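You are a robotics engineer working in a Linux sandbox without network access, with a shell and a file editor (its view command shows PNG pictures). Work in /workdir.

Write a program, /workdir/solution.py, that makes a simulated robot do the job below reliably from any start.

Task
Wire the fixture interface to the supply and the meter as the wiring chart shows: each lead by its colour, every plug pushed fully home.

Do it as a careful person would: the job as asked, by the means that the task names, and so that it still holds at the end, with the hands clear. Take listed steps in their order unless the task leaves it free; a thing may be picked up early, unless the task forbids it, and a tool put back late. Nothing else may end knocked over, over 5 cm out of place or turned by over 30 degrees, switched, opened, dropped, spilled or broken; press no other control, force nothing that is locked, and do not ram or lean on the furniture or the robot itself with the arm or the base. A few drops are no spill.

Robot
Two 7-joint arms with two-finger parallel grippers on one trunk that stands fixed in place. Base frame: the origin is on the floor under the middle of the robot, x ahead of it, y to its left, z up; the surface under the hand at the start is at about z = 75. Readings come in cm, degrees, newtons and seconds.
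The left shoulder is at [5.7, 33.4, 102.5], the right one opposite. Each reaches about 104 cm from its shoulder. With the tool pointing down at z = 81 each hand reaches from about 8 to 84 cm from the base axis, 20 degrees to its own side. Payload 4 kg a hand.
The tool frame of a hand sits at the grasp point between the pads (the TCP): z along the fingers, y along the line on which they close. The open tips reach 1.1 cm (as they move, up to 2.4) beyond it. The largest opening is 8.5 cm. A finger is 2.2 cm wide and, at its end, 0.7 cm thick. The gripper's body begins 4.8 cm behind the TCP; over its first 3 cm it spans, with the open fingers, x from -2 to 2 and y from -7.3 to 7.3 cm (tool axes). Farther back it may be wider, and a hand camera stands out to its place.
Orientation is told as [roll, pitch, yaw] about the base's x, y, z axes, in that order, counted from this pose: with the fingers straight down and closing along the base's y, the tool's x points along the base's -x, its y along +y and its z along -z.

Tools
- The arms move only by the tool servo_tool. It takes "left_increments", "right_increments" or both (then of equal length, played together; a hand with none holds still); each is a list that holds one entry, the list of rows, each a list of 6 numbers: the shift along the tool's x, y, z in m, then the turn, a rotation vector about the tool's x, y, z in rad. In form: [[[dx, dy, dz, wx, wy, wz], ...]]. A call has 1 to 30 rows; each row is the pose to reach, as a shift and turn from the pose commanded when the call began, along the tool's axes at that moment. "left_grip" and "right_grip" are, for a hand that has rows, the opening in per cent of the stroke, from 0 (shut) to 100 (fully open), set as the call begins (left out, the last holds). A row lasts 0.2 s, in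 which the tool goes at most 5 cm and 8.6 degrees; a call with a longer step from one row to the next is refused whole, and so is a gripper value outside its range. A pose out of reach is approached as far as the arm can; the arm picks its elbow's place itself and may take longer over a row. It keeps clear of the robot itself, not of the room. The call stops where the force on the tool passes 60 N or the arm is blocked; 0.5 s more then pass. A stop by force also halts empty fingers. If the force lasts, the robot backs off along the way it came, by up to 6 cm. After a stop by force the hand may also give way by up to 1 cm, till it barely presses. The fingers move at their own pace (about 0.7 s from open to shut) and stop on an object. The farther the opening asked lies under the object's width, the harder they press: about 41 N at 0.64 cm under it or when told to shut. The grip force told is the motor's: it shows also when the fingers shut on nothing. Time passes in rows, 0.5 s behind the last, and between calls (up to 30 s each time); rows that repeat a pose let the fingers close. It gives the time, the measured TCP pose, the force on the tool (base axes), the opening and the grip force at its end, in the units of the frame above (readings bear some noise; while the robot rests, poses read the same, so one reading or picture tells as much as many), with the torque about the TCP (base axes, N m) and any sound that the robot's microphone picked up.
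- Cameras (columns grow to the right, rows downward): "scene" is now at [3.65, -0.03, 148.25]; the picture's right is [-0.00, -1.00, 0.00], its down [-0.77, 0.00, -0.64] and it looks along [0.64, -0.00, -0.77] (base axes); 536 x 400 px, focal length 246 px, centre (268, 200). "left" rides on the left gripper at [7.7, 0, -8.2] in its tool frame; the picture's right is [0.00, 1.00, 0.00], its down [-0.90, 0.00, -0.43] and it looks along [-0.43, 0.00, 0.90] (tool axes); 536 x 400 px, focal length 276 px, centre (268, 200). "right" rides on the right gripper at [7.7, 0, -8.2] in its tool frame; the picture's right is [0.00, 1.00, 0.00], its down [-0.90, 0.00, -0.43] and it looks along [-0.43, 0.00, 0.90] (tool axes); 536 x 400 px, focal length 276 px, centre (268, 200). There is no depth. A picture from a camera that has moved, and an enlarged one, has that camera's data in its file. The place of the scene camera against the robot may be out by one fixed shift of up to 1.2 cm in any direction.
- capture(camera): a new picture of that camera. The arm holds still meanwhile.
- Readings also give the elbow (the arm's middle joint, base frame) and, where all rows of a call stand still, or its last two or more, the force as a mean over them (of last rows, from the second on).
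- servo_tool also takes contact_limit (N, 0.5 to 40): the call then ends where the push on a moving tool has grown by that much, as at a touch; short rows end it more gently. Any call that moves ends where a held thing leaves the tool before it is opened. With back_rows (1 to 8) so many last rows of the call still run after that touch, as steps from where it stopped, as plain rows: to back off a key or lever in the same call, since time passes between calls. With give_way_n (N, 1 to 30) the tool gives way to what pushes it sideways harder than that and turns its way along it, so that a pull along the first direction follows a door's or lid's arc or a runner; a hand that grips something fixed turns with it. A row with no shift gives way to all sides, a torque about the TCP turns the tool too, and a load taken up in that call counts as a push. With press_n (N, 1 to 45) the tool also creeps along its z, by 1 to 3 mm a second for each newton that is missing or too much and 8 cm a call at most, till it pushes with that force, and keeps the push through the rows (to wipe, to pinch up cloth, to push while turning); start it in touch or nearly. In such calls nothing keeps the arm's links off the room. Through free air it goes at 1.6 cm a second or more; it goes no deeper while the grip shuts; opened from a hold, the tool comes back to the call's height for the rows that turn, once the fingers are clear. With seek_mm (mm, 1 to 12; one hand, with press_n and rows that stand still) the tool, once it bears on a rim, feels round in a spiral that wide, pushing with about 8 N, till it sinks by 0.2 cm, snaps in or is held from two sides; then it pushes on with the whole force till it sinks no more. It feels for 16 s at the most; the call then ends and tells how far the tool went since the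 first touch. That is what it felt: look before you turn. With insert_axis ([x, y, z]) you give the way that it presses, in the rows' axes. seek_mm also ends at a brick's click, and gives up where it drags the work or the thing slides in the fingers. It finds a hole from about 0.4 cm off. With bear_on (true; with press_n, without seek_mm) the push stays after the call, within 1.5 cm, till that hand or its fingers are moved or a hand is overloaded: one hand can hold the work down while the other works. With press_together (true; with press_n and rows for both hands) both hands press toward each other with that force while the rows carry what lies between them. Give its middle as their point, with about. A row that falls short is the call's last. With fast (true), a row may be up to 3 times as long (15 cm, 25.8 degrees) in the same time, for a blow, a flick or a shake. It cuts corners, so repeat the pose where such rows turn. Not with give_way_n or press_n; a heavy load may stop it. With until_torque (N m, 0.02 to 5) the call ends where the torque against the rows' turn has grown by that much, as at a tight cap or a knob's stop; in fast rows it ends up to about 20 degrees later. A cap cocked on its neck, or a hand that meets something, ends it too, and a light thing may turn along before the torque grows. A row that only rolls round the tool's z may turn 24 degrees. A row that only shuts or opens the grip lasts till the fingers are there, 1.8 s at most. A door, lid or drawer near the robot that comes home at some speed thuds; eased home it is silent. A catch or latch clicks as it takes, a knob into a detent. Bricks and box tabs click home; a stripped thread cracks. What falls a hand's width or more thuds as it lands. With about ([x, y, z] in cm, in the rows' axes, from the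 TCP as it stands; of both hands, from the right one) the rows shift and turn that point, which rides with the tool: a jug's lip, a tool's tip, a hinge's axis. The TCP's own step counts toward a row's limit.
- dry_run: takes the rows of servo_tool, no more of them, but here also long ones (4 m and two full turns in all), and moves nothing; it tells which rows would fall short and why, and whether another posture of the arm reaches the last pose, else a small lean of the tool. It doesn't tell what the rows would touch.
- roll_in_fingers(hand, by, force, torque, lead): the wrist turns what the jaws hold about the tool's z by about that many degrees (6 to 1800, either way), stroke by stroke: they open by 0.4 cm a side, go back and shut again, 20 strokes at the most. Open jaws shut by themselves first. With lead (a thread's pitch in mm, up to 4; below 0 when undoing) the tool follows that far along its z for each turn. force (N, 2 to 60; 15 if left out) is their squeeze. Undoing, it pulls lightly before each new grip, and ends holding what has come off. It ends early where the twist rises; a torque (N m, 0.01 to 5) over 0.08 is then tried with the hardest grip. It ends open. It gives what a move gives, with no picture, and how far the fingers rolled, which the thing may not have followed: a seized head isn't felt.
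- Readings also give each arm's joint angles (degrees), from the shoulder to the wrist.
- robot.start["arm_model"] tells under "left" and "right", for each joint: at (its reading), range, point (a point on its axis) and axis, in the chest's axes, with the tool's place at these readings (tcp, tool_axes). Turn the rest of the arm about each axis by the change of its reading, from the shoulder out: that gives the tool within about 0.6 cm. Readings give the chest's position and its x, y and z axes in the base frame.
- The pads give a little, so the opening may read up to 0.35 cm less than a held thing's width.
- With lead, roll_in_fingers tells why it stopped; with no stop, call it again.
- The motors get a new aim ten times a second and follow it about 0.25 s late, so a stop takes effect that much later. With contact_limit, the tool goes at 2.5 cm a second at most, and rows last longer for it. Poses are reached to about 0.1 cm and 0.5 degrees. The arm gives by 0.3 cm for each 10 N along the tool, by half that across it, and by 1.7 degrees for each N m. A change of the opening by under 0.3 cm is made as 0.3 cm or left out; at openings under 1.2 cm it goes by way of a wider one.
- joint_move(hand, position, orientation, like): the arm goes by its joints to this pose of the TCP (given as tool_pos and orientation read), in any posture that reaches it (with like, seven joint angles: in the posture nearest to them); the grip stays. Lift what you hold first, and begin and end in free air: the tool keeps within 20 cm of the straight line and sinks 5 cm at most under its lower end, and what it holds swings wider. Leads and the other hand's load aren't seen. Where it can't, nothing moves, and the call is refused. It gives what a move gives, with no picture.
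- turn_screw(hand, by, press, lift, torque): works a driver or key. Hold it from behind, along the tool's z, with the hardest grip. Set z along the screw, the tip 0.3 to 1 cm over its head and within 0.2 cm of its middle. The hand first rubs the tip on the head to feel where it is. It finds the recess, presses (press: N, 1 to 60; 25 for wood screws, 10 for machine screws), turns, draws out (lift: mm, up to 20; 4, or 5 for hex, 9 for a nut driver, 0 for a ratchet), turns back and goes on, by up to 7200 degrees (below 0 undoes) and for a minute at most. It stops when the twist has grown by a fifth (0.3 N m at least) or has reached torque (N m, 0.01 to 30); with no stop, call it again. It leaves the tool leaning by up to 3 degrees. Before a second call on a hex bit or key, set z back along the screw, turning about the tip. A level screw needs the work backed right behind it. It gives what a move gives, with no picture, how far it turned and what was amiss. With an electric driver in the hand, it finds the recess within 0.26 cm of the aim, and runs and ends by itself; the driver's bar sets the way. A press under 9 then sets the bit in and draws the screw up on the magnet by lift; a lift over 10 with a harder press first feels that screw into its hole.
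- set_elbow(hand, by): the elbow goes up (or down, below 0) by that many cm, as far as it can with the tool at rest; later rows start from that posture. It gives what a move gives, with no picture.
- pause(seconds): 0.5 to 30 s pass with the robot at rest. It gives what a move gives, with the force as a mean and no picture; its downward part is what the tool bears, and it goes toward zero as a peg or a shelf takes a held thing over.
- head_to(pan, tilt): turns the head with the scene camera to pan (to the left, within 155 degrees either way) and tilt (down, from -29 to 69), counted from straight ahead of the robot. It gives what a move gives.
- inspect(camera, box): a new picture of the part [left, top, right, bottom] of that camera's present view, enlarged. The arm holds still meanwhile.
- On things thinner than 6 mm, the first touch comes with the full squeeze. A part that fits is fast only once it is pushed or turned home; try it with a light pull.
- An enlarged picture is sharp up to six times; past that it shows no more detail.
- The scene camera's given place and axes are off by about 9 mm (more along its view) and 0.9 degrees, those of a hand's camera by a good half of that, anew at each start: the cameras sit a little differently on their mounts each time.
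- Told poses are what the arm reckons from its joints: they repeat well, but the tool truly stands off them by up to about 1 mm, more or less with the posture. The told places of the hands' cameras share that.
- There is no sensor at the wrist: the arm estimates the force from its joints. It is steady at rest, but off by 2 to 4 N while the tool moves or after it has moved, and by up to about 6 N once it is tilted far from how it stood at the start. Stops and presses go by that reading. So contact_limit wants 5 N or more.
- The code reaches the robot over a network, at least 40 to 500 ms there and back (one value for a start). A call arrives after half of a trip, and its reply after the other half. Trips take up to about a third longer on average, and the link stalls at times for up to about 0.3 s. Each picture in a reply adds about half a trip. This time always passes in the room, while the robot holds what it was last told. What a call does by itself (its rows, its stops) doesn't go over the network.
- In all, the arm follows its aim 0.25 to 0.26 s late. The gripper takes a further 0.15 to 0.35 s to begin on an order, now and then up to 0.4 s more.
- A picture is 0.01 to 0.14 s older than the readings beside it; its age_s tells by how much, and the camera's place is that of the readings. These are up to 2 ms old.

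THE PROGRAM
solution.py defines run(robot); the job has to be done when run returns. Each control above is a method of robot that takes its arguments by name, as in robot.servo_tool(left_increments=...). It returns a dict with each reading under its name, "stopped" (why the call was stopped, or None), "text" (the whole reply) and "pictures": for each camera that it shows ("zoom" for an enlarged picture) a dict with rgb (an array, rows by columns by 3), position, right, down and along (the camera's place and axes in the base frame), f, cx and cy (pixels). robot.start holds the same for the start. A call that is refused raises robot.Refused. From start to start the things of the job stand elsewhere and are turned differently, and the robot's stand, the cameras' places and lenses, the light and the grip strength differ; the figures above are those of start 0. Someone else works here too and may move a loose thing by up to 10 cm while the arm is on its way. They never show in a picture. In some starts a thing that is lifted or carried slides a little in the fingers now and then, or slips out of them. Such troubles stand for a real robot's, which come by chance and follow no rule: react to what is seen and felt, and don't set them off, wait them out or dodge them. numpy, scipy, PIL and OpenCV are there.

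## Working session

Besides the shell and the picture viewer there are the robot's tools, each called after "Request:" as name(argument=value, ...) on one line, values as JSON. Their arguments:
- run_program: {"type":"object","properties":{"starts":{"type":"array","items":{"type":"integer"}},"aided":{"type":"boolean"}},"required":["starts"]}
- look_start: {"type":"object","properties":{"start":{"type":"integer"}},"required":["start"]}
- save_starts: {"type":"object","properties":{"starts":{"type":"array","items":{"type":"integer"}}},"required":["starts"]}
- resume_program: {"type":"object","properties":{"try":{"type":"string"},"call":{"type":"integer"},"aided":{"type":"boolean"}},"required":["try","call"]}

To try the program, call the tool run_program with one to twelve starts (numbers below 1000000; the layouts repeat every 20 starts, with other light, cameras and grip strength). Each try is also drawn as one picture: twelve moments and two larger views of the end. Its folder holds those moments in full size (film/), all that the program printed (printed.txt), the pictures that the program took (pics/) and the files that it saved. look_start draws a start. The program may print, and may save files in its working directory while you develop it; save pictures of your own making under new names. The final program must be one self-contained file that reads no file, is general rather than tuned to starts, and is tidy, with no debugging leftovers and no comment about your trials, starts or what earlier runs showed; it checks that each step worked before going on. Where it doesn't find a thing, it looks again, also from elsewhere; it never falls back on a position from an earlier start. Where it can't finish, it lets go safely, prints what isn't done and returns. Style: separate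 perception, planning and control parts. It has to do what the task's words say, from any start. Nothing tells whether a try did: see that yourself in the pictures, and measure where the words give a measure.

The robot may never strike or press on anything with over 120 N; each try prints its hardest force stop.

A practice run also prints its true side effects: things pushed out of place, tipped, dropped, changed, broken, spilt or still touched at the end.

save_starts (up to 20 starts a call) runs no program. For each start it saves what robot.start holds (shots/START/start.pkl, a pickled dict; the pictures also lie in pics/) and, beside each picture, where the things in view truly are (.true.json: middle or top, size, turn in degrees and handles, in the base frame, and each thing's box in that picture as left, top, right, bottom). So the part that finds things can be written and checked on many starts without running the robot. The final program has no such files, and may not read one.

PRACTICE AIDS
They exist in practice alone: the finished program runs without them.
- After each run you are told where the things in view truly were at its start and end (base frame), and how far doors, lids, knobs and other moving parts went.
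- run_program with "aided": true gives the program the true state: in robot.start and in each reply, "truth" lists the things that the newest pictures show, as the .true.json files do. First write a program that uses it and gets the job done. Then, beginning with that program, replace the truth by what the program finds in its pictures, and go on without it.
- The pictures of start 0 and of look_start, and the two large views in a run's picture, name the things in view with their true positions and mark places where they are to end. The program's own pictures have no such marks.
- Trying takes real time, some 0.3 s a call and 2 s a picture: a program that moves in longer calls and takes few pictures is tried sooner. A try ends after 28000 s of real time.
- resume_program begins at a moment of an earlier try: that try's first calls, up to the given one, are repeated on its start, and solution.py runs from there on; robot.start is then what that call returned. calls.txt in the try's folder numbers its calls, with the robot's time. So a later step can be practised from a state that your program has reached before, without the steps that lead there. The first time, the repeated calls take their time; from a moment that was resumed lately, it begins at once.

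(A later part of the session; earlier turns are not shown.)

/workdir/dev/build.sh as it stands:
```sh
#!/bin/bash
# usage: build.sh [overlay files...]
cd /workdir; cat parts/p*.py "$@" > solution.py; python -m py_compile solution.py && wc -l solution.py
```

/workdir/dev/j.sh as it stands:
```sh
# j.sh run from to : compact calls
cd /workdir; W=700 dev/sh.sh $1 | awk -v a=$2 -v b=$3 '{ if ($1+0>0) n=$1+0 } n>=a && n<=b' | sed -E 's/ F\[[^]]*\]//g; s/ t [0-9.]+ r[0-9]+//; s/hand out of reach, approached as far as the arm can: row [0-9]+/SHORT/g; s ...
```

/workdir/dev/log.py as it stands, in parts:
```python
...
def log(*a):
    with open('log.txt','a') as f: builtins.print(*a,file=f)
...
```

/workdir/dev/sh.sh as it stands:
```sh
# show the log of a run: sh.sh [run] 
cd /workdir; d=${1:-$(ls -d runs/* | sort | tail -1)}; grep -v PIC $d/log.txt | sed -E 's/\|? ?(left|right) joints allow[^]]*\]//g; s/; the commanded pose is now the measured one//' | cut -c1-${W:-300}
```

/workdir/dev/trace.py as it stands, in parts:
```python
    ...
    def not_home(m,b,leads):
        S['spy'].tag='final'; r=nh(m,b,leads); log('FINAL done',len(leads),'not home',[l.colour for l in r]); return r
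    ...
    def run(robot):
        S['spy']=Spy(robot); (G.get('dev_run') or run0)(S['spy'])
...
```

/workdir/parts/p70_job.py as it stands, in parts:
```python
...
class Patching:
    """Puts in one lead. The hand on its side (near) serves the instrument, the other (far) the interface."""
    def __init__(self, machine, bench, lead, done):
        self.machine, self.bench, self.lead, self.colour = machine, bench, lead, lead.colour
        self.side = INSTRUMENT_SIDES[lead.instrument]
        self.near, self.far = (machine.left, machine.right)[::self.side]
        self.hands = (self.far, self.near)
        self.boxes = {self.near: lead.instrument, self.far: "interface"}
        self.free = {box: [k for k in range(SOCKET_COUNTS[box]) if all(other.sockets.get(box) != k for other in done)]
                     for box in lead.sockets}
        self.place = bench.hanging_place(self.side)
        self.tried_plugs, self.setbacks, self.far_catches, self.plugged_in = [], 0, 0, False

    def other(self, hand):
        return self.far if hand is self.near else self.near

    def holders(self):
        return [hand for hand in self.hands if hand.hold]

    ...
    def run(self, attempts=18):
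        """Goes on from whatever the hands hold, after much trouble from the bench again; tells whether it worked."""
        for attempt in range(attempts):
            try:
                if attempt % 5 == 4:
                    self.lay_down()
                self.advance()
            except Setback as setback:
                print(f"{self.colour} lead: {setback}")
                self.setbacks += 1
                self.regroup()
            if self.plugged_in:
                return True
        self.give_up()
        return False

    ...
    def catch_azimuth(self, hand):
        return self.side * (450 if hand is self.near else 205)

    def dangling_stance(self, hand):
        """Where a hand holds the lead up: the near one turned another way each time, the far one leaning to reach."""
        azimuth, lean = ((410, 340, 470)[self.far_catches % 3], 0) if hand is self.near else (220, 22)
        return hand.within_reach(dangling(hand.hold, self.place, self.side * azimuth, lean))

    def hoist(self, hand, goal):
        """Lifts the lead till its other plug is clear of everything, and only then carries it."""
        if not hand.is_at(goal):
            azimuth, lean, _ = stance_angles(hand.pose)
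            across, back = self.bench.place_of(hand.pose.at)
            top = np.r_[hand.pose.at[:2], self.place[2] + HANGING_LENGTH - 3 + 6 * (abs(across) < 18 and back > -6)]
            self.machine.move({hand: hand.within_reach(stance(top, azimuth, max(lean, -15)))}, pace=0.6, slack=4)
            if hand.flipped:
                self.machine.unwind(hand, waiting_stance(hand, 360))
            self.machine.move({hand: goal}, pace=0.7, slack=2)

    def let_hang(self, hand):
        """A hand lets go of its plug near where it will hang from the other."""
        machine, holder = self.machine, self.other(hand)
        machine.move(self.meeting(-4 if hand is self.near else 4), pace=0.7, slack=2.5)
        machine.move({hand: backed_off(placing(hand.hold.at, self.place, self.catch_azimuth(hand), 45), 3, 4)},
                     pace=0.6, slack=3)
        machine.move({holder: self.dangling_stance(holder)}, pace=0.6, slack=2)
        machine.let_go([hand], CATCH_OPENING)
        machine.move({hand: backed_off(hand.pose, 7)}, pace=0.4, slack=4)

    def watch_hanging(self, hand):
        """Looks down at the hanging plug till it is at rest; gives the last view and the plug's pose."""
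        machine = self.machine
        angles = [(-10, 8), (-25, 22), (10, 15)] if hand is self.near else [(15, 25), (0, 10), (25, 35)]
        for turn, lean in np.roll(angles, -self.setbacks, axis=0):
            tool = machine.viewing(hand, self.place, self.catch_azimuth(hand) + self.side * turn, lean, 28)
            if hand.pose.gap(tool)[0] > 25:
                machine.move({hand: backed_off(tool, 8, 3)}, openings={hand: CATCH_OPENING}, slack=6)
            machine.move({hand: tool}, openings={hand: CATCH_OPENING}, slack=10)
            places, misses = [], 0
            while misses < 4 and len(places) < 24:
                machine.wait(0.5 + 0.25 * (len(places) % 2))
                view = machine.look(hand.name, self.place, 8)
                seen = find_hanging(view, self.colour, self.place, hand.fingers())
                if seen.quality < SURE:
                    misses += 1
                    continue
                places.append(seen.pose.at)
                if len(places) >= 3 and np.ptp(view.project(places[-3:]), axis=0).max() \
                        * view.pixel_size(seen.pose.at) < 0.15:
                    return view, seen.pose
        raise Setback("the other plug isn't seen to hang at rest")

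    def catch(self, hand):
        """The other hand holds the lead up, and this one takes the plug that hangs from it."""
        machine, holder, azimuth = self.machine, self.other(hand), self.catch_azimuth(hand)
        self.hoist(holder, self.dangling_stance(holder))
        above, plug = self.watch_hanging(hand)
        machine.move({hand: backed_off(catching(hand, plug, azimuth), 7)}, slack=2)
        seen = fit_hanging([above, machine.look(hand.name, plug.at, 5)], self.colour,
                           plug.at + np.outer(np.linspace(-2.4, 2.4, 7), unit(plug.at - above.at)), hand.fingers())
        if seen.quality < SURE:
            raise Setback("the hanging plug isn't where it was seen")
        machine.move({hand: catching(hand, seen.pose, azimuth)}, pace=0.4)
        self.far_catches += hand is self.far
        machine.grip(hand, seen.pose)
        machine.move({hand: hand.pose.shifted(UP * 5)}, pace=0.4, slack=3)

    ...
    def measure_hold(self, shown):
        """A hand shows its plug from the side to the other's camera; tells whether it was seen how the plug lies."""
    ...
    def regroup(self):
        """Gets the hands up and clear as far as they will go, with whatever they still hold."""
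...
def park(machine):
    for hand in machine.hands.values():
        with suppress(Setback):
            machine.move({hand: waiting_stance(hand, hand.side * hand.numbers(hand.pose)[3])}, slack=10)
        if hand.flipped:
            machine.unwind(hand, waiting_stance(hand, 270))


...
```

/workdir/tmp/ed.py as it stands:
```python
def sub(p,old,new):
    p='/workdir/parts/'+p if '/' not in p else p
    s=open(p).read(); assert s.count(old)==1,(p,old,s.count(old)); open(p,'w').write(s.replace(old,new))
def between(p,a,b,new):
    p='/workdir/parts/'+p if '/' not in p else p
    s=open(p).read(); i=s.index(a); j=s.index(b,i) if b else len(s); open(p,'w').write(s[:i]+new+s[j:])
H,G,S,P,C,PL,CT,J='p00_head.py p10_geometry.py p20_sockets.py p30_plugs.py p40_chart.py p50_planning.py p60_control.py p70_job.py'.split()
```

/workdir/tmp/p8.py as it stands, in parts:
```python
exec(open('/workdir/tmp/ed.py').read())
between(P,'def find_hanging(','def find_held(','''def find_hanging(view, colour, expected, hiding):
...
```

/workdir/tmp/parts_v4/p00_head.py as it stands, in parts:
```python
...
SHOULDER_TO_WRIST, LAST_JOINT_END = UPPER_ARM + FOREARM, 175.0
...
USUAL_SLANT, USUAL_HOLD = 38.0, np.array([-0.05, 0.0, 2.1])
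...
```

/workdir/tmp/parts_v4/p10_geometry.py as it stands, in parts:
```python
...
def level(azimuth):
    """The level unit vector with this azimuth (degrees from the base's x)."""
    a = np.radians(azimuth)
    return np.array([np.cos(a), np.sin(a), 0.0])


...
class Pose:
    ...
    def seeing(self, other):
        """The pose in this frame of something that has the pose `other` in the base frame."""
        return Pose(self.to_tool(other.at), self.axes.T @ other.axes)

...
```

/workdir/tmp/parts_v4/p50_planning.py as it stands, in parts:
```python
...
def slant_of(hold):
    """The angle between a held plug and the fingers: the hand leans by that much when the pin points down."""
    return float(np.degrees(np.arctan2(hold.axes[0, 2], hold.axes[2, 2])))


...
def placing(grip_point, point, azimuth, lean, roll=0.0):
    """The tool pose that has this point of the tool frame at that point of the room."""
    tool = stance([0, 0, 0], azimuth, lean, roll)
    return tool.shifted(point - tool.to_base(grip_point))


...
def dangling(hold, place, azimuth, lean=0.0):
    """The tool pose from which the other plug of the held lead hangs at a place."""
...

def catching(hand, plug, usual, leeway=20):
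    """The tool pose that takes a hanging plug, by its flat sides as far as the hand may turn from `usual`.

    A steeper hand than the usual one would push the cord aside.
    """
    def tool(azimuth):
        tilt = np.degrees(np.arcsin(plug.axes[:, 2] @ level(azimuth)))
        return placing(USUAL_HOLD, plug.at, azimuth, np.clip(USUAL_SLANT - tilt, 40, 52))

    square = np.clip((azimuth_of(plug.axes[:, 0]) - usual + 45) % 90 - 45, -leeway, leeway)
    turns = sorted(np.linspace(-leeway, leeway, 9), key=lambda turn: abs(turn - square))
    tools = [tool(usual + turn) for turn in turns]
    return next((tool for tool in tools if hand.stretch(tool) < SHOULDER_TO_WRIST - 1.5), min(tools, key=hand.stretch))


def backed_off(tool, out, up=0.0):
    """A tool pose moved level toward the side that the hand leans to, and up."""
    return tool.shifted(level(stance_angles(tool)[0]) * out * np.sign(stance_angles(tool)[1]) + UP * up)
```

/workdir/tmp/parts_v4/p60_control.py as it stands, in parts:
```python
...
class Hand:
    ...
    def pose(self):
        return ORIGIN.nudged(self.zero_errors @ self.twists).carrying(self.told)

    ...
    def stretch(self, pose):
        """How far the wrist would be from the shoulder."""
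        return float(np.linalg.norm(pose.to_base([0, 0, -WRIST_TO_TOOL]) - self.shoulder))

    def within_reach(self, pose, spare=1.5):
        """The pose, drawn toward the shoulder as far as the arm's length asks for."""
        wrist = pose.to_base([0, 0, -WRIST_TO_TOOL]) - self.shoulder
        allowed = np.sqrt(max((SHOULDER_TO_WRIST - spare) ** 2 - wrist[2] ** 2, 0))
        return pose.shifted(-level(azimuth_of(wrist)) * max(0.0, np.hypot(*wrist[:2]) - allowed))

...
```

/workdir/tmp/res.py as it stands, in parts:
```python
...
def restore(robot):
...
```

Request:
resume_program(try="032_start24", call=75)

```text
start 24: the program ran to its end; ended at 350 s after 134 calls; force stops 0; side effects: none; picture: runs/038_start24/film.png
truly, at the start (base frame, cm): yellow patch lead middle [60.5, 34.6, 75.3]; yellow patch plug middle [58.5, 25.9, 75.6], turned -179.0 degrees; yellow patch plug middle [62.7, 25.9, 75.6], turned -179.0 degrees; red patch lead middle [43.9, 30.9, 75.3]; red patch plug middle [40.0, 22.9, 75.6], turned 168.0 degrees; red patch plug middle [44.1, 22.0, 75.6], turned 168.0 degrees; orange patch lead middle [68.2, 33.0, 75.3]; orange patch plug middle [65.8, 24.4, 75.6], turned 178.0 degrees; orange patch plug middle [70.0, 24.2, 75.6], turned 178.0 degrees; black patch lead middle [50.2, 35.5, 75.3]; black patch plug middle [50.1, 26.6, 75.6], turned -167.0 degrees; black patch plug middle [54.2, 27.5, 75.6], turned -168.0 degrees; blue patch lead middle [61.4, -34.8, 75.3]; blue patch plug middle [56.7, -27.1, 75.6], turned 18.0 degrees; blue patch plug middle [60.7, -25.9, 75.6], turned 18.0 degrees; green patch lead middle [41.6, -34.8, 75.3]
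truly, at the end (base frame, cm): yellow patch lead middle [60.5, 34.6, 75.3]; yellow patch plug middle [58.5, 25.9, 75.6], turned -179.0 degrees; yellow patch plug middle [62.7, 25.9, 75.6], turned -179.0 degrees; red patch lead middle [43.9, 30.9, 75.3]; red patch plug middle [40.0, 22.9, 75.6], turned 168.0 degrees; red patch plug middle [44.1, 22.0, 75.6], turned 168.0 degrees; orange patch lead middle [68.2, 33.0, 75.3]; black patch lead middle [56.9, 6.6, 86.6]; black patch plug middle [61.5, 2.9, 80.9], turned 134.0 degrees; blue patch lead middle [61.4, -34.8, 75.3]; blue patch plug middle [56.7, -27.1, 75.6], turned 18.0 degrees; blue patch plug middle [60.7, -25.9, 75.6], turned 18.0 degrees; green patch lead middle [41.6, -34.8, 75.3]; green patch plug middle [38.1, -26.6, 75.6], turned 9.0 degrees; green patch plug middle [42.2, -25.9, 75.6], turned 9.0 degrees; white patch lead middle [73.4, -30.1, 75.3]
```

```bash
cd /workdir && W=130 dev/j.sh runs/038_start24 7 140 | grep -vE "pause|^[0-9]+ servo" | uniq | cut -c1-150 | head -90
```

```text
>> black catch left
>> black hoist right 
>> black watch_hanging left
   FIT find_hanging black q0.95 [50.85 23.96 85.4 ] tilt 30.5 az -106 
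   FIT find_hanging black q0.96 [50.83 23.56 85.26] tilt 31.2 az -108 
   FIT find_hanging black q0.95 [50.83 23.56 85.26] tilt 31.3 az -107 
   FIT find_hanging black q0.95 [50.83 23.54 85.23] tilt 31.2 az -108 
   FIT fit_hanging black q0.84 [50.83 23.89 85.71] tilt 30.0 az 69 
   HOLD left [-0.06 -0.04  2.05] slant 21.7 w 1.27 ready False
>> black measure_hold right
   FIT find_held black q0.89 [48.57 20.37 95.03] tilt 0.3 az -179 
   HOLD right [-0.04 -0.11  2.02] slant 38.2 w 1.27 ready True
>> black measure_hold left
   FIT find_held black q0.76 [55.56 27.42 95.17] tilt 0.2 az 89 
   HOLD left [-0.1  -0.04  1.98] slant 25.0 w 1.27 ready True
>> black let_hang right
>> black catch right
>> black hoist left 
>> black watch_hanging right
   FIT find_hanging black q0.96 [51.95 24.03 86.39] tilt 36.2 az 46 
   FIT find_hanging black q0.96 [52.87 24.77 85.44] tilt 32.7 az 53 
   FIT find_hanging black q0.96 [52.86 24.76 85.45] tilt 32.8 az 53 
45 set_e {'hand': 'right', 'by': 7.4} R [46.77,18.58,86.76] [-0.3,-52.0,45.2] w3.87/0 J[66,42,16,113,-2,-24,167] 
   FIT fit_hanging black q0.95 [52.08 24.13 86.29] tilt 34.1 az 47 
   HOLD right [-0.02 -0.01  2.11] slant 18.0 w 1.33 ready False
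>> black measure_hold right
51 set_e {'hand': 'right', 'by': 2.4} R [47.61,20.46,97.12] [0.2,-24.8,-0.2] w1.33/30 J[70,45,20,57,7,64,119] 
   FIT find_held black q0.86 [48.5  20.4  95.11] tilt 8.2 az 180 
   HOLD right [ 0.04 -0.06  2.15] slant 16.6 w 1.33 ready False
>> black measure_hold left
   FIT find_held black q0.76 [55.51 27.46 95.08] tilt 1.0 az 87 
   HOLD left [-0.08 -0.02  1.96] slant 24.1 w 1.33 ready False
>> black lay_down
>> black let_hang right
62 set_e {'hand': 'right', 'by': 3.4} R [41.57,19.11,91.51] [0.0,-44.9,25.0] w3.87/0 J[84,36,21,102,63,19,78] 
>> black hoist left 
>> black free_spot
>> black pick_up
>> black search
   FIT find_lying black q0.93 [55.78 41.7  75.57] tilt 89.1 az -114 
   FIT find_lying black q0.92 [52.87 24.57 75.57] tilt 89.6 az -35 
   FIT find_lying black q0.75 [80.29 61.43 75.57] tilt 90.3 az -103 
75 DRY {'stopped': None, 'every row is in reach': ''} every row is in reach
   FIT find_resting black q0.93 [55.14 41.19 76.05] tilt 62.9 az -102 
   FIT find_resting black q0.86 [55.2  41.3  76.18] tilt 63.9 az -102 
   HOLD left [-0.28 -0.01  2.39] slant 30.3 w 1.85 ready True
>> black catch right
>> black hoist left 
>> black watch_hanging right
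   FIT find_hanging black q0.95 [55.15 19.87 86.88] tilt 34.4 az 87 
   FIT find_hanging black q0.98 [56.09 21.36 86.64] tilt 36.0 az -3 
   FIT find_hanging black q0.97 [56.02 20.7  86.62] tilt 33.8 az -2 
   FIT find_hanging black q0.96 [55.68 20.55 86.51] tilt 39.8 az 84 
   FIT find_hanging black q0.96 [55.52 20.33 86.83] tilt 32.9 az 87 
   FIT find_hanging black q0.99 [55.5  20.19 86.84] tilt 32.6 az 86 
   FIT find_hanging black q0.99 [55.5  20.18 86.85] tilt 32.6 az 86 
103 set_e {'hand': 'right', 'by': 4.7} R [46.94,19.45,88.23] [-0.3,-49.5,5.5] w3.87/0 J[77,48,10,87,63,41,65] 
   FIT fit_hanging black q0.96 [55.19 19.94 87.23] tilt 33.0 az -3 
   HOLD right [-0.03 -0.01  2.08] slant 37.2 w 1.33 ready True
>> black measure_hold left
   FIT find_held black q0.90 [55.53 27.46 95.37] tilt 3.4 az 45 
   HOLD left [-0.36  0.02  2.19] slant 33.8 w 1.85 ready True
>> black measure_hold right
   FIT find_held black q0.90 [48.87 20.34 94.77] tilt 5.6 az 179 
   HOLD right [-0.16 -0.06  2.54] slant 31.9 w 1.33 ready True
>> black plug_in
>> black come_over_sockets
   TRACK supply same 2/4 [-0.02 -0.  ] min 0.95 false [0.77 0.76]
   TRACK interface same 9/10 [ 0.03 -0.  ] min 0.92 false [0.79 0.78]
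   AIMERR [-0.03  0.04 -0.06] [-0.02  0.07  0.01]
>> black push_home right
>> black push_home left
>> black see_protrusion right
   FIT find_seated black q0.78 [49.56 10.79 80.98] tilt 0.3 az 90 
   PROUD right -0.11
>> black see_protrusion left
   FIT find_seated black q0.64 [61.53  2.78 81.08] tilt 0.1 az 57 
   PROUD left -0.02
RESULT True
   FIT find_seated black q0.86 [49.54 10.87 80.94] tilt 2.7 az -81 
   FIT find_seated black q0.84 [61.55  2.79 80.65] tilt 0.6 az -34 
FINAL done 1 not home []
NOTHOME []
```

View /workdir/runs/038_start24/film.png

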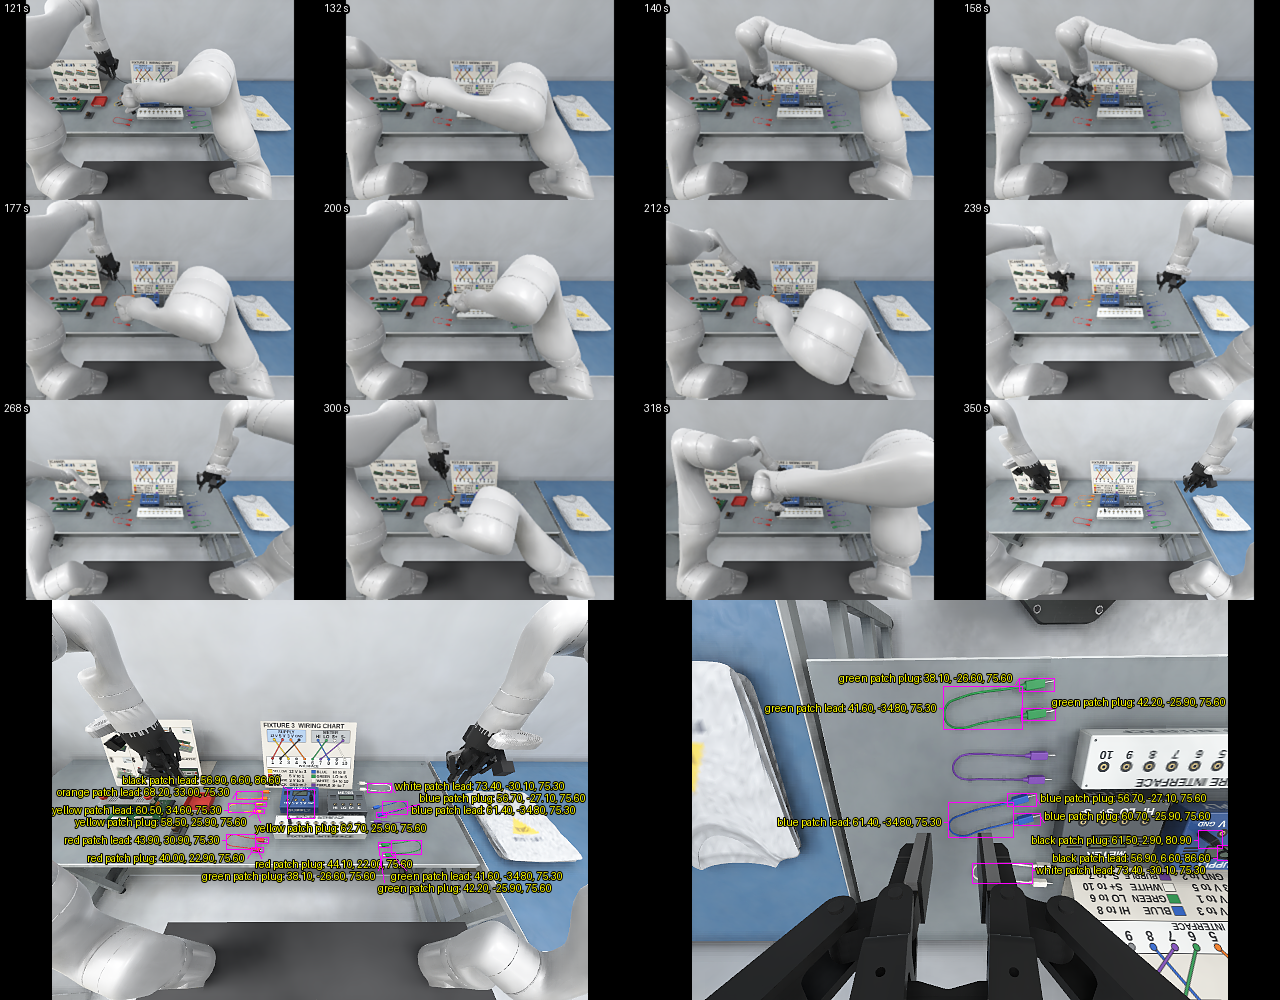

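```bash
cd /workdir && cat > tmp/p9.py <<'E'
exec(open('/workdir/tmp/ed.py').read())
between(PL,'def catching(','def backed_off(','''def catching(hand, plug, usual):
    """The tool pose that takes a hanging plug: by its flat sides and at the usual slant, as far as may be.

    A steeper hand than the usual one would push the cord aside.
    """
    def tool(azimuth):
        tilt = np.degrees(np.arcsin(plug.axes[:, 2] @ level(azimuth)))
        return placing(USUAL_HOLD, plug.at, azimuth, np.clip(USUAL_SLANT - tilt, 40, 52))

    def cost(pose):
        hold = pose.seeing(plug)
        out_of_square = np.degrees(np.arccos(min(1.0, np.abs(hold.axes[1, :2]).max())))
        return out_of_square + 3 * max(0.0, abs(slant_of(hold) - USUAL_SLANT) - 6) \\
            + 100 * max(0.0, hand.stretch(pose) - SHOULDER_TO_WRIST + 1.5)

    return min((tool(usual + turn) for turn in range(-20, 21, 5)), key=cost)


''')
sub(J,'self.tried_plugs, self.setbacks, self.far_catches, self.plugged_in = [], 0, 0, False','self.tried_plugs, self.attempt, self.plugged_in = [], 0, False')
sub(J,'''        for attempt in range(attempts):
            try:
                if attempt % 5 == 4:''','''        for self.attempt in range(attempts):
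            try:
                if self.attempt % 5 == 4:''')
sub(J,'                self.setbacks += 1\n','')
sub(J,'np.roll(angles, -self.setbacks, axis=0)','np.roll(angles, -self.attempt, axis=0)')
between(J,'    def dangling_stance(','    def hoist(','''    def dangling_stance(self, hand, choice=0):
        """Where a hand holds the lead up, turned in one of three ways; the far one has to lean to reach there."""
        azimuths, lean = ((410, 340, 470), 0) if hand is self.near else ((220, 275, 190), 25)
        return hand.within_reach(dangling(hand.hold, self.place, self.side * azimuths[choice % 3], lean))

''')
sub(J,'''        """The other hand holds the lead up, and this one takes the plug that hangs from it."""
        machine, holder, azimuth = self.machine, self.other(hand), self.catch_azimuth(hand)
        self.hoist(holder, self.dangling_stance(holder))
        above, plug = self.watch_hanging(hand)
''','''        """The other hand holds the lead up and turns it till its plug hangs handily, and this one takes that."""
        machine, holder, azimuth = self.machine, self.other(hand), self.catch_azimuth(hand)
        for choice in range(3):
            self.hoist(holder, self.dangling_stance(holder, choice + self.attempt // 3))
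            above, plug = self.watch_hanging(hand)
            if abs(slant_of(catching(hand, plug, azimuth).seeing(plug)) - USUAL_SLANT) < 9:
                break
''')
sub(J,'        self.far_catches += hand is self.far\n','')
E
python tmp/p9.py; cat > dev/e9.py <<'E'
def dev_run(robot):
    m,b,leads=restore(robot); p=Patching(m,b,leads['black'],[])
    def both():
        if len(p.holders())==2:
            for h in p.hands: p.measure_hold(h)
    def regrasp(h):
        if len(p.holders())==2: p.let_hang(h)
        p.catch(p.other(*p.holders()))
    for step in (both,lambda:regrasp(p.near),both,lambda:regrasp(p.far),both,lambda:regrasp(p.near),both,lambda:regrasp(p.far),both):
        try: step()
        except Setback as e: log('STEP FAILED',e); p.regroup()
    log('RESULT',p.run(6)); park(m)
    log('NOTHOME',not_home(m,b,[leads['black']]))
E
dev/build.sh dev/log.py tmp/res.py dev/e9.py dev/trace.py; cat > dev/k.sh <<'E'
# k.sh run from to : steps, fits and holds only
cd /workdir; W=150 dev/j.sh $1 $2 $3 | grep -vE "pause|^[0-9]+ (servo|set_e|DRY|joint)|TRACK|AIMERR|see_protrusion|find_seated|>> .* (watch_hanging|search|measure_hold|push_home|come_over)" | awk '/find_hanging/{h=$0; n++; next} {if(h){print h" x"n; h=""; n=0}; print}'
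E
chmod +x dev/k.sh
```

```text
1765 solution.py
```

Request:
resume_program(try="032_start24", call=75)

```text
start 24: the program ran to its end; ended at 372 s after 142 calls; force stops 0; side effects: none; picture: runs/039_start24/film.png
truly, at the start (base frame, cm): yellow patch lead middle [60.5, 34.6, 75.3]; yellow patch plug middle [58.5, 25.9, 75.6], turned -179.0 degrees; yellow patch plug middle [62.7, 25.9, 75.6], turned -179.0 degrees; red patch lead middle [43.9, 30.9, 75.3]; red patch plug middle [40.0, 22.9, 75.6], turned 168.0 degrees; red patch plug middle [44.1, 22.0, 75.6], turned 168.0 degrees; orange patch lead middle [68.2, 33.0, 75.3]; orange patch plug middle [65.8, 24.4, 75.6], turned 178.0 degrees; orange patch plug middle [70.0, 24.2, 75.6], turned 178.0 degrees; black patch lead middle [50.2, 35.5, 75.3]; black patch plug middle [50.1, 26.6, 75.6], turned -167.0 degrees; black patch plug middle [54.2, 27.5, 75.6], turned -168.0 degrees; blue patch lead middle [61.4, -34.8, 75.3]; blue patch plug middle [56.7, -27.1, 75.6], turned 18.0 degrees; blue patch plug middle [60.7, -25.9, 75.6], turned 18.0 degrees; green patch lead middle [41.6, -34.8, 75.3]
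truly, at the end (base frame, cm): yellow patch lead middle [60.5, 34.6, 75.3]; yellow patch plug middle [58.5, 25.9, 75.6], turned -179.0 degrees; yellow patch plug middle [62.7, 25.9, 75.6], turned -179.0 degrees; red patch lead middle [43.9, 30.9, 75.3]; red patch plug middle [40.0, 22.9, 75.6], turned 168.0 degrees; red patch plug middle [44.1, 22.0, 75.6], turned 168.0 degrees; orange patch lead middle [68.2, 33.0, 75.3]; black patch lead middle [54.5, 3.8, 85.8]; black patch plug middle [61.5, 2.9, 80.9], turned 0.0 degrees; blue patch lead middle [61.4, -34.8, 75.3]; blue patch plug middle [56.7, -27.1, 75.6], turned 18.0 degrees; blue patch plug middle [60.7, -25.9, 75.6], turned 18.0 degrees; green patch lead middle [41.6, -34.8, 75.3]; green patch plug middle [38.1, -26.6, 75.6], turned 9.0 degrees; green patch plug middle [42.2, -25.9, 75.6], turned 9.0 degrees; white patch lead middle [73.4, -30.1, 75.3]
black lead: the right hand can't get to where it was sent
```

```bash
cd /workdir && dev/k.sh runs/039_start24 0 200; grep -B4 -m1 SETBACK runs/039_start24/log.txt | cut -c1-330
```

```text
   FIT find_held black q0.89 [48.41 20.37 95.19] tilt 0.7 az -178 
   HOLD right [-0.09 -0.09  1.97] slant 37.8 w 1.33 ready True
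   FIT find_held black q0.84 [55.53 27.51 95.32] tilt 14.0 az 89 
   HOLD left [-0.49 -0.    2.32] slant 52.0 w 1.27 ready True
>> black let_hang left
>> black catch left
>> black hoist right 
   FIT find_hanging black q0.94 [50.71 23.63 85.17] tilt 31.4 az -105  x3
>> black hoist right 
SETBACK hoist the right hand can't get to where it was sent
SETBACK catch the right hand can't get to where it was sent
STEP FAILED the right hand can't get to where it was sent
>> black regroup
>> black catch left
>> black hoist right 
   FIT find_hanging black q0.94 [50.6  23.52 85.06] tilt 31.4 az -106  x3
>> black hoist right 
SETBACK hoist the right hand can't get to where it was sent
SETBACK catch the right hand can't get to where it was sent
STEP FAILED the right hand can't get to where it was sent
>> black regroup
>> black catch left
>> black hoist right 
   FIT find_hanging black q0.95 [50.54 23.61 85.09] tilt 31.4 az -105  x3
>> black hoist right 
SETBACK hoist the right hand can't get to where it was sent
SETBACK catch the right hand can't get to where it was sent
STEP FAILED the right hand can't get to where it was sent
>> black regroup
>> black catch left
>> black hoist right 
   FIT find_hanging black q0.94 [50.55 23.52 85.13] tilt 31.8 az -106  x3
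>> black hoist right 
SETBACK hoist the right hand can't get to where it was sent
SETBACK catch the right hand can't get to where it was sent
STEP FAILED the right hand can't get to where it was sent
>> black regroup
>> black catch left
>> black hoist right 
   FIT find_hanging black q0.95 [50.45 23.5  85.  ] tilt 31.7 az -106  x3
>> black hoist right 
SETBACK hoist the right hand can't get to where it was sent
SETBACK catch the right hand can't get to where it was sent
>> black regroup
>> black catch left
>> black hoist right 
   FIT find_hanging black q0.95 [50.02 22.96 84.45] tilt 20.0 az 79  x3
   FIT fit_hanging black q0.89 [50.54 23.83 85.43] tilt 23.4 az -15 
   HOLD left [-0.06  0.01  2.09] slant 28.6 w 1.33 ready True
   FIT find_held black q0.75 [55.57 27.48 95.11] tilt 3.0 az 88 
   HOLD left [-0.04  0.01  2.05] slant 25.9 w 1.33 ready True
   FIT find_held black q0.90 [48.54 20.39 95.03] tilt 0.4 az -180 
   HOLD right [-0.03 -0.05  1.99] slant 38.2 w 1.27 ready True
>> black plug_in
   PROUD right -0.12
   PROUD left -0.18
RESULT True
FINAL done 1 not home []
NOTHOME []
20 servo t 153.0 r28  R [48.13,20.42,110.41] [-0.2,-25.3,13.2] F[-1.3,0.4,1.1] w1.27/29 J[57,40,-6,42,23,80,130] right hand out of reach, approached as far as the arm can: row 7 (row 7: the arm would meet the other arm; short by 0.1 cm and 3.0 degrees) | right joints allow a turn about the tool's z of: [60.0, -50.0]
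21 set_e t 153.9 r29 {'hand': 'left', 'by': 1.6} L [53.23,30.5,102.34] [-0.2,-8.0,-99.9] F[0.2,-0.8,-0.6] w3.87/0 J[15,25,28,80,-19,80,-65] 
22 servo t 155.1 r30  R [48.17,20.4,110.37] [-0.1,-25.2,9.8] F[-0.6,-0.1,0.4] w1.27/30 J[58,41,-5,40,23,82,127] right hand out of reach, approached as far as the arm can: row 3 (row 3: the arm would meet the other arm; short by 0.1 cm and 7.0 degrees) | right joints allow a turn about the tool's z of: [30.0, -50.0]
23 set_e t 156.1 r31 {'hand': 'left', 'by': 1.5} L [53.21,30.5,102.33] [-0.2,-8.0,-99.9] F[0.2,-0.4,-1.3] w3.87/0 J[14,25,25,80,-18,79,-66] 
SETBACK hoist the right hand can't get to where it was sent
```

```bash
cd /workdir && grep -E "^[0-9]+ servo" runs/039_start24/log.txt | sed -n '62,84p' | sed -E 's/ F\[[^]]*\]//g; s/(left|right) joints allow.*//' | cut -c1-200
```

```text
103 servo t 312.9 r147  R [47.71,20.65,107.86] [-0.1,-25.2,39.8] w1.33/30 J[47,35,-17,57,19,64,156] 
104 servo t 318.2 r151 {'left_grip': 45.9} L [56.35,33.44,100.15] [-0.2,-22.2,-114.8] w3.87/0 J[-4,37,12,65,-24,92,-47] 
111 servo t 324.6 r156  L [51.47,31.56,85.78] [-0.1,-51.8,-99.7] w3.87/0 J[-21,52,5,85,-44,83,-31] 
113 servo t 327.0 r158  L [50.94,25.47,86.75] [-0.2,-51.8,-104.8] w3.87/0 J[-15,50,3,87,-44,81,-33] 
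114 servo t 328.8 r159 {'left_grip': 0.0} L [50.94,25.48,86.75] [-0.2,-51.8,-104.8] w1.33/29 J[-15,50,3,87,-44,81,-33] 
115 servo t 330.5 r161  L [50.91,25.51,91.75] [-0.1,-51.8,-104.8] w1.33/30 J[-15,45,3,86,-43,85,-37] 
116 servo t 333.3 r164  L [55.51,28.53,96.96] [0.5,-28.8,-90.7] w1.33/29 J[-3,32,13,84,-36,75,-60] R [47.14,20.54,100.27] [0.2,-37.5,-0.3] w1.27/30 J[69,41,4,65,35,61,99] 
119 servo t 335.6 r168  L [55.49,28.29,100.64] [-0.1,-26.0,-89.7] w1.33/30 J[-1,29,14,80,-32,79,-67] R [47.29,20.44,96.63] [0.2,-37.9,-0.3] w1.27/30 J[70,43,5,69,37,56,95] 
122 servo t 339.2 r173  L [61.44,6.76,98.28] [-0.2,-25.6,-89.7] w1.33/30 J[18,39,11,67,-34,72,-90] R [45.37,10.85,98.19] [-0.3,-37.9,-0.1] w1.27/30 J[70,30,8,90,40,49,91] 
125 servo t 345.6 r182 {'contact_limit': 20} L [61.56,6.79,85.99] [-0.2,-25.6,-90.2] w1.33/30 J[17,47,8,76,-37,57,-80] R [45.36,10.81,85.65] [-0.3,-38.4,0.5] w1.27/30 J[75,42,15,98,49,32,74] 
126 servo t 347.8 r185 {'contact_limit': 20} L [61.5,3.72,85.35] [0.3,-26.1,-89.9] w1.33/30 J[20,48,8,75,-38,55,-82] R [48.38,10.88,85.15] [0.3,-38.4,-0.5] w1.27/30 J[71,43,14,95,49,31,77] 
127 servo t 349.0 r187 {'contact_limit': 20} L [61.53,3.83,85.02] [-0.3,-26.1,-90.2] w1.33/30 J[19,48,8,75,-38,56,-82] R [48.27,10.89,84.68] [-0.3,-38.4,-0.1] w1.27/30 J[71,44,14,95,49,31,76] 
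128 servo t 353.1 r193 {'press_n': 24.0, 'seek_mm': 6, 'about': [1.6806822766664915, -0.04541665958042837, 4.171172693699032]} R [48.27,10.87,82.66] [0.0,-39.0,-0.2] w1.27/30 J[73,46,16,96,51,28,72] 
129 servo t 356.9 r200 {'press_n': 24.0, 'seek_mm': 6, 'about': [1.1720914308616195, 0.021874108596019244, 4.543449578607229]} L [61.52,3.75,82.94] [-0.5,-25.9,-90.5] w1.27/30 J[19,50,7,75,-39,54,-81]
130 servo t 358.4 r201 {'right_grip': 27.1, 'left_grip': 27.1} L [61.51,3.75,82.94] [-0.6,-25.9,-90.5] w2.27/0 J[19,50,7,75,-39,54,-81] R [48.27,10.86,82.66] [0.1,-38.9,-0.3] w2.27/0 J[72,46,16,96,51,
131 servo t 360.6 r202  L [61.61,8.75,84.41] [-0.6,-25.9,-90.5] w2.27/0 J[14,48,7,77,-38,57,-77] R [43.29,10.92,84.12] [0.1,-38.9,-0.3] w2.27/0 J[78,43,16,100,51,31,68] 
134 servo t 363.4 r204  L [61.65,11.77,100.43] [-0.5,-25.9,-90.5] w2.27/0 J[13,38,10,65,-33,77,-86] R [40.21,10.95,100.14] [0.1,-38.9,-0.3] w2.27/0 J[77,27,9,93,41,53,86] 
135 servo t 366.1 r206  L [43.97,38.05,110.15] [0.1,0.1,-90.5] w2.27/0 J[9,9,21,86,-3,84,-78] 
136 servo t 371.7 r208  R [43.92,-38.1,110.1] [0.0,-0.1,-0.2] w2.27/0 J[-46,14,-50,84,11,85,175] 
```

```bash
cd /workdir && cat > tmp/p10.py <<'E'
exec(open('/workdir/tmp/ed.py').read())
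sub(PL,'def catching(hand, plug, usual):','def catching(hand, plug, usual, most_lean):')
sub(PL,'np.clip(USUAL_SLANT - tilt, 40, 52)','np.clip(USUAL_SLANT - tilt, 40, most_lean)')
between(J,'    def dangling_stance(','    def hoist(','''    def catching(self, hand, plug):
        """The far hand has the interface under its camera, so it may lean less."""
        return catching(hand, plug, self.catch_azimuth(hand), 65 if hand is self.near else 52)

    def dangling_stance(self, hand, choice=0):
        """Where a hand holds the lead up: the near one turned in one of three ways, the far one leaning to reach."""
        azimuth, lean = ((410, 340, 470)[choice % 3], 0) if hand is self.near else (220, 22)
        return hand.within_reach(dangling(hand.hold, self.place, self.side * azimuth, lean))

''')
sub(J,'machine, holder, azimuth = self.machine, self.other(hand), self.catch_azimuth(hand)','machine, holder = self.machine, self.other(hand)')
sub(J,'slant_of(catching(hand, plug, azimuth).seeing(plug))','slant_of(self.catching(hand, plug).seeing(plug))')
sub(J,'backed_off(catching(hand, plug, azimuth), 7)','backed_off(self.catching(hand, plug), 7)')
sub(J,'catching(hand, seen.pose, azimuth)','self.catching(hand, seen.pose)')
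E
python tmp/p10.py; dev/build.sh dev/log.py tmp/res.py dev/e9.py dev/trace.py
```

```text
1769 solution.py
```

Request:
resume_program(try="032_start24", call=75)

```text
start 24: the program ran to its end; ended at 795 s after 405 calls; force stops 0; side effects: none; picture: runs/040_start24/film.png
truly, at the start (base frame, cm): yellow patch lead middle [60.5, 34.6, 75.3]; yellow patch plug middle [58.5, 25.9, 75.6], turned -179.0 degrees; yellow patch plug middle [62.7, 25.9, 75.6], turned -179.0 degrees; red patch lead middle [43.9, 30.9, 75.3]; red patch plug middle [40.0, 22.9, 75.6], turned 168.0 degrees; red patch plug middle [44.1, 22.0, 75.6], turned 168.0 degrees; orange patch lead middle [68.2, 33.0, 75.3]; orange patch plug middle [65.8, 24.4, 75.6], turned 178.0 degrees; orange patch plug middle [70.0, 24.2, 75.6], turned 178.0 degrees; black patch lead middle [50.2, 35.5, 75.3]; black patch plug middle [50.1, 26.6, 75.6], turned -167.0 degrees; black patch plug middle [54.2, 27.5, 75.6], turned -168.0 degrees; blue patch lead middle [61.4, -34.8, 75.3]; blue patch plug middle [56.7, -27.1, 75.6], turned 18.0 degrees; blue patch plug middle [60.7, -25.9, 75.6], turned 18.0 degrees; green patch lead middle [41.6, -34.8, 75.3]
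truly, at the end (base frame, cm): yellow patch lead middle [60.5, 34.6, 75.3]; yellow patch plug middle [58.5, 25.9, 75.6], turned -179.0 degrees; yellow patch plug middle [62.7, 25.9, 75.6], turned -179.0 degrees; red patch lead middle [43.9, 30.9, 75.3]; red patch plug middle [40.0, 22.9, 75.6], turned 168.0 degrees; red patch plug middle [44.1, 22.0, 75.6], turned 168.0 degrees; orange patch lead middle [68.2, 33.0, 75.3]; orange patch plug middle [65.8, 24.4, 75.6], turned 178.0 degrees; orange patch plug middle [70.0, 24.2, 75.6], turned 178.0 degrees; black patch lead middle [56.7, 23.8, 78.6]; black patch plug middle [57.0, 22.5, 75.6], turned 111.0 degrees; black patch plug middle [52.4, 24.1, 75.9], turned -8.0 degrees; blue patch lead middle [61.4, -34.8, 75.3]; blue patch plug middle [56.7, -27.1, 75.6], turned 18.0 degrees; blue patch plug middle [60.7, -25.9, 75.6], turned 18.0 degrees; green patch lead middle [41.6, -34.8, 75.3]
black lead: the hanging plug isn't where it was seen
```

```bash
cd /workdir && dev/k.sh runs/040_start24 0 500 | cut -c1-110 | grep -v ">> black hoist" | head -120
```

```text
   FIT find_held black q0.90 [48.38 20.31 95.18] tilt 0.7 az -178 
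   HOLD right [-0.09 -0.09  1.97] slant 37.9 w 1.33 ready True
   FIT find_held black q0.88 [55.57 27.48 95.23] tilt 13.9 az 89 
   HOLD left [-0.49  0.    2.33] slant 51.9 w 1.27 ready True
>> black let_hang left
>> black catch left
   FIT find_hanging black q0.93 [50.76 23.65 85.34] tilt 31.5 az -106  x3
   FIT fit_hanging black q0.92 [50.77 23.98 85.85] tilt 31.0 az 73 
   HOLD left [-0.06  0.03  2.05] slant 34.3 w 1.33 ready True
   FIT find_held black q0.91 [48.43 20.43 95.09] tilt 0.2 az 180 
   HOLD right [-0.   -0.06  1.96] slant 37.9 w 1.27 ready True
   FIT find_held black q0.77 [55.54 27.45 95.11] tilt 4.1 az 88 
   HOLD left [-0.02 -0.    1.98] slant 38.5 w 1.27 ready True
>> black let_hang right
>> black catch right
   FIT find_hanging black q0.96 [52.18 24.32 86.23] tilt 32.4 az 50  x3
   FIT find_hanging black q0.99 [52.68 24.55 85.88] tilt 34.8 az -19  x3
   FIT fit_hanging black q0.85 [51.99 24.11 86.61] tilt 33.9 az 71 
   HOLD right [-0.01  0.03  2.07] slant 35.7 w 1.85 ready True
   FIT find_held black q0.91 [48.86 20.2  94.27] tilt 4.2 az 129 
   HOLD right [ 0.2  -0.11  2.86] slant 32.7 w 1.85 ready True
   FIT find_held black q0.80 [55.5  27.3  95.12] tilt 0.6 az 89 
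   HOLD left [-0.04 -0.01  2.  ] slant 38.9 w 1.33 ready True
>> black let_hang left
>> black catch left
   FIT find_hanging black q0.96 [52.68 20.32 85.72] tilt 33.6 az 23  x5
   FIT fit_hanging black q0.96 [52.7  20.45 85.92] tilt 34.4 az -157 
   HOLD left [0.08 0.03 2.04] slant 41.6 w 1.33 ready True
   FIT find_held black q0.95 [48.42 20.35 95.07] tilt 2.3 az -142 
   HOLD right [ 0.25 -0.12  2.84] slant 33.2 w 1.79 ready True
   FIT find_held black q0.88 [55.49 27.21 94.54] tilt 3.5 az 89 
   HOLD left [0.32 0.   2.62] slant 38.2 w 1.33 ready True
>> black let_hang right
>> black catch right
   FIT find_hanging black q0.98 [51.26 26.27 87.25] tilt 43.9 az 38  x3
   FIT find_hanging black q0.91 [54.73 26.17 86.31] tilt 46.0 az 13  x4
   FIT find_hanging black q0.93 [49.17 24.1  87.41] tilt 39.6 az 90  x3
   FIT fit_hanging black q0.93 [49.5  24.19 87.33] tilt 42.1 az 11 
   HOLD right [-0.03  0.02  2.1 ] slant 40.2 w 1.33 ready True
   FIT find_held black q0.91 [49.38 20.24 94.05] tilt 4.1 az 177 
   HOLD right [ 0.04 -0.12  3.4 ] slant 36.6 w 1.33 ready False
   FIT find_held black q0.87 [55.55 27.44 95.11] tilt 1.0 az 88 
   HOLD left [0.37 0.01 2.6 ] slant 37.2 w 1.27 ready True
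   FIT find_held black q0.87 [55.55 27.4  95.15] tilt 0.6 az 90 
   HOLD left [0.34 0.01 2.6 ] slant 37.9 w 1.27 ready True
   FIT find_held black q0.92 [48.53 20.39 95.08] tilt 1.1 az 177 
   HOLD right [ 0.04 -0.13  3.37] slant 36.5 w 1.33 ready False
>> black let_hang right
>> black catch right
   FIT find_hanging black q0.95 [52.14 26.16 87.19] tilt 37.4 az 81  x4
   FIT find_hanging black q0.96 [54.66 24.85 86.8 ] tilt 40.6 az -92  x7
   FIT fit_hanging black q0.93 [54.18 24.65 87.43] tilt 39.3 az 88 
   HOLD right [-0.11  0.03  2.1 ] slant 31.7 w 1.27 ready True
   FIT find_held black q0.87 [55.44 27.42 95.03] tilt 2.9 az 88 
   HOLD left [ 0.4  -0.    2.65] slant 40.8 w 1.33 ready True
   FIT find_held black q0.89 [49.25 20.22 94.41] tilt 13.2 az 179 
   HOLD right [-0.35 -0.09  3.12] slant 18.6 w 1.27 ready False
>> black let_hang right
>> black catch right
   FIT find_hanging black q0.86 [53.36 26.64 87.42] tilt 32.4 az 161  x4
   FIT find_hanging black q0.95 [51.04 21.03 89.66] tilt 48.5 az 25  x3
   FIT find_hanging black q0.88 [51.46 26.35 87.22] tilt 35.6 az 46  x3
   FIT fit_hanging black q0.91 [50.68 25.25 87.84] tilt 39.3 az 35 
   HOLD right [-0.01 -0.04  2.08] slant 32.0 w 1.33 ready True
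   FIT find_held black q0.82 [55.5  27.5  95.19] tilt 0.5 az 89 
   HOLD left [0.4  0.01 2.66] slant 40.0 w 1.27 ready True
   FIT find_held black q0.89 [49.31 20.36 94.6 ] tilt 8.7 az 179 
   HOLD right [-0.41 -0.07  3.02] slant 23.2 w 1.33 ready False
>> black let_hang right
>> black catch right
   FIT find_hanging black q0.94 [54.29 24.22 87.73] tilt 37.4 az 91  x3
   FIT fit_hanging black q0.96 [54.06 24.   87.92] tilt 38.3 az 19 
   HOLD right [-0.07  0.01  2.14] slant 31.3 w 1.33 ready True
   FIT find_held black q0.84 [55.5  27.42 94.96] tilt 1.0 az 90 
   HOLD left [0.44 0.02 2.8 ] slant 40.9 w 1.33 ready True
   FIT find_held black q0.88 [49.1  20.28 94.54] tilt 12.8 az 180 
   HOLD right [-0.26 -0.06  2.85] slant 18.5 w 1.33 ready False
>> black let_hang right
>> black lay_down
>> black free_spot
>> black pick_up
   FIT find_lying black q0.92 [56.03 25.22 75.57] tilt 89.4 az -114 
   FIT find_lying black q0.76 [57.69 38.13 75.57] tilt 89.4 az 178 
   FIT find_lying black q0.75 [80.31 61.44 75.57] tilt 90.3 az -103 
   FIT find_resting black q0.90 [55.64 25.09 76.08] tilt 70.9 az -102 
   FIT find_resting black q0.84 [55.69 25.05 75.73] tilt 75.8 az -102 
   HOLD left [-0.61  0.07  2.59] slant 29.9 w 1.33 ready True
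>> black catch right
   FIT find_hanging black q0.90 [53.78 23.54 88.3 ] tilt 33.8 az -66  x3
   FIT fit_hanging black q0.91 [53.49 23.47 88.64] tilt 34.5 az 34 
   HOLD right [-0.09  0.02  2.1 ] slant 31.4 w 1.33 ready True
   FIT find_held black q0.83 [55.49 27.85 95.17] tilt 5.2 az 89 
   HOLD left [-0.3   0.03  2.41] slant 24.6 w 1.27 ready False
>> black let_hang left
>> black catch left
   FIT find_hanging black q0.97 [60.02 19.65 88.03] tilt 32.2 az -53  x6
   FIT fit_hanging black q0.41 [58.82 22.79 92.06] tilt 23.2 az 119 
SETBACK catch the hanging plug isn't where it was seen
>> black regroup
>> black give_up
>> black lay_down
>> black catch left
   FIT find_hanging black q0.96 [59.89 19.61 88.03] tilt 32.1 az -54  x3
   FIT fit_hanging black q0.47 [58.29 23.59 92.77] tilt 32.0 az 121 
SETBACK catch the hanging plug isn't where it was seen
SETBACK lay_down the hanging plug isn't where it was seen
>> black regroup
>> black lay_down
>> black catch left
   FIT find_hanging black q0.86 [60.05 19.44 88.24] tilt 25.0 az -124  x7
   FIT fit_hanging black q0.52 [59.66 20.47 89.37] tilt 6.9 az 27 
SETBACK catch the hanging plug isn't where it was seen
SETBACK lay_down the hanging plug isn't where it was seen
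>> black regroup
>> black lay_down
>> black catch left
   FIT find_hanging black q0.98 [59.96 19.52 88.01] tilt 32.5 az -53  x3
   FIT fit_hanging black q0.41 [57.91 24.36 92.73] tilt 34.2 az 119 
SETBACK catch the hanging plug isn't where it was seen
SETBACK lay_down the hanging plug isn't where it was seen
```

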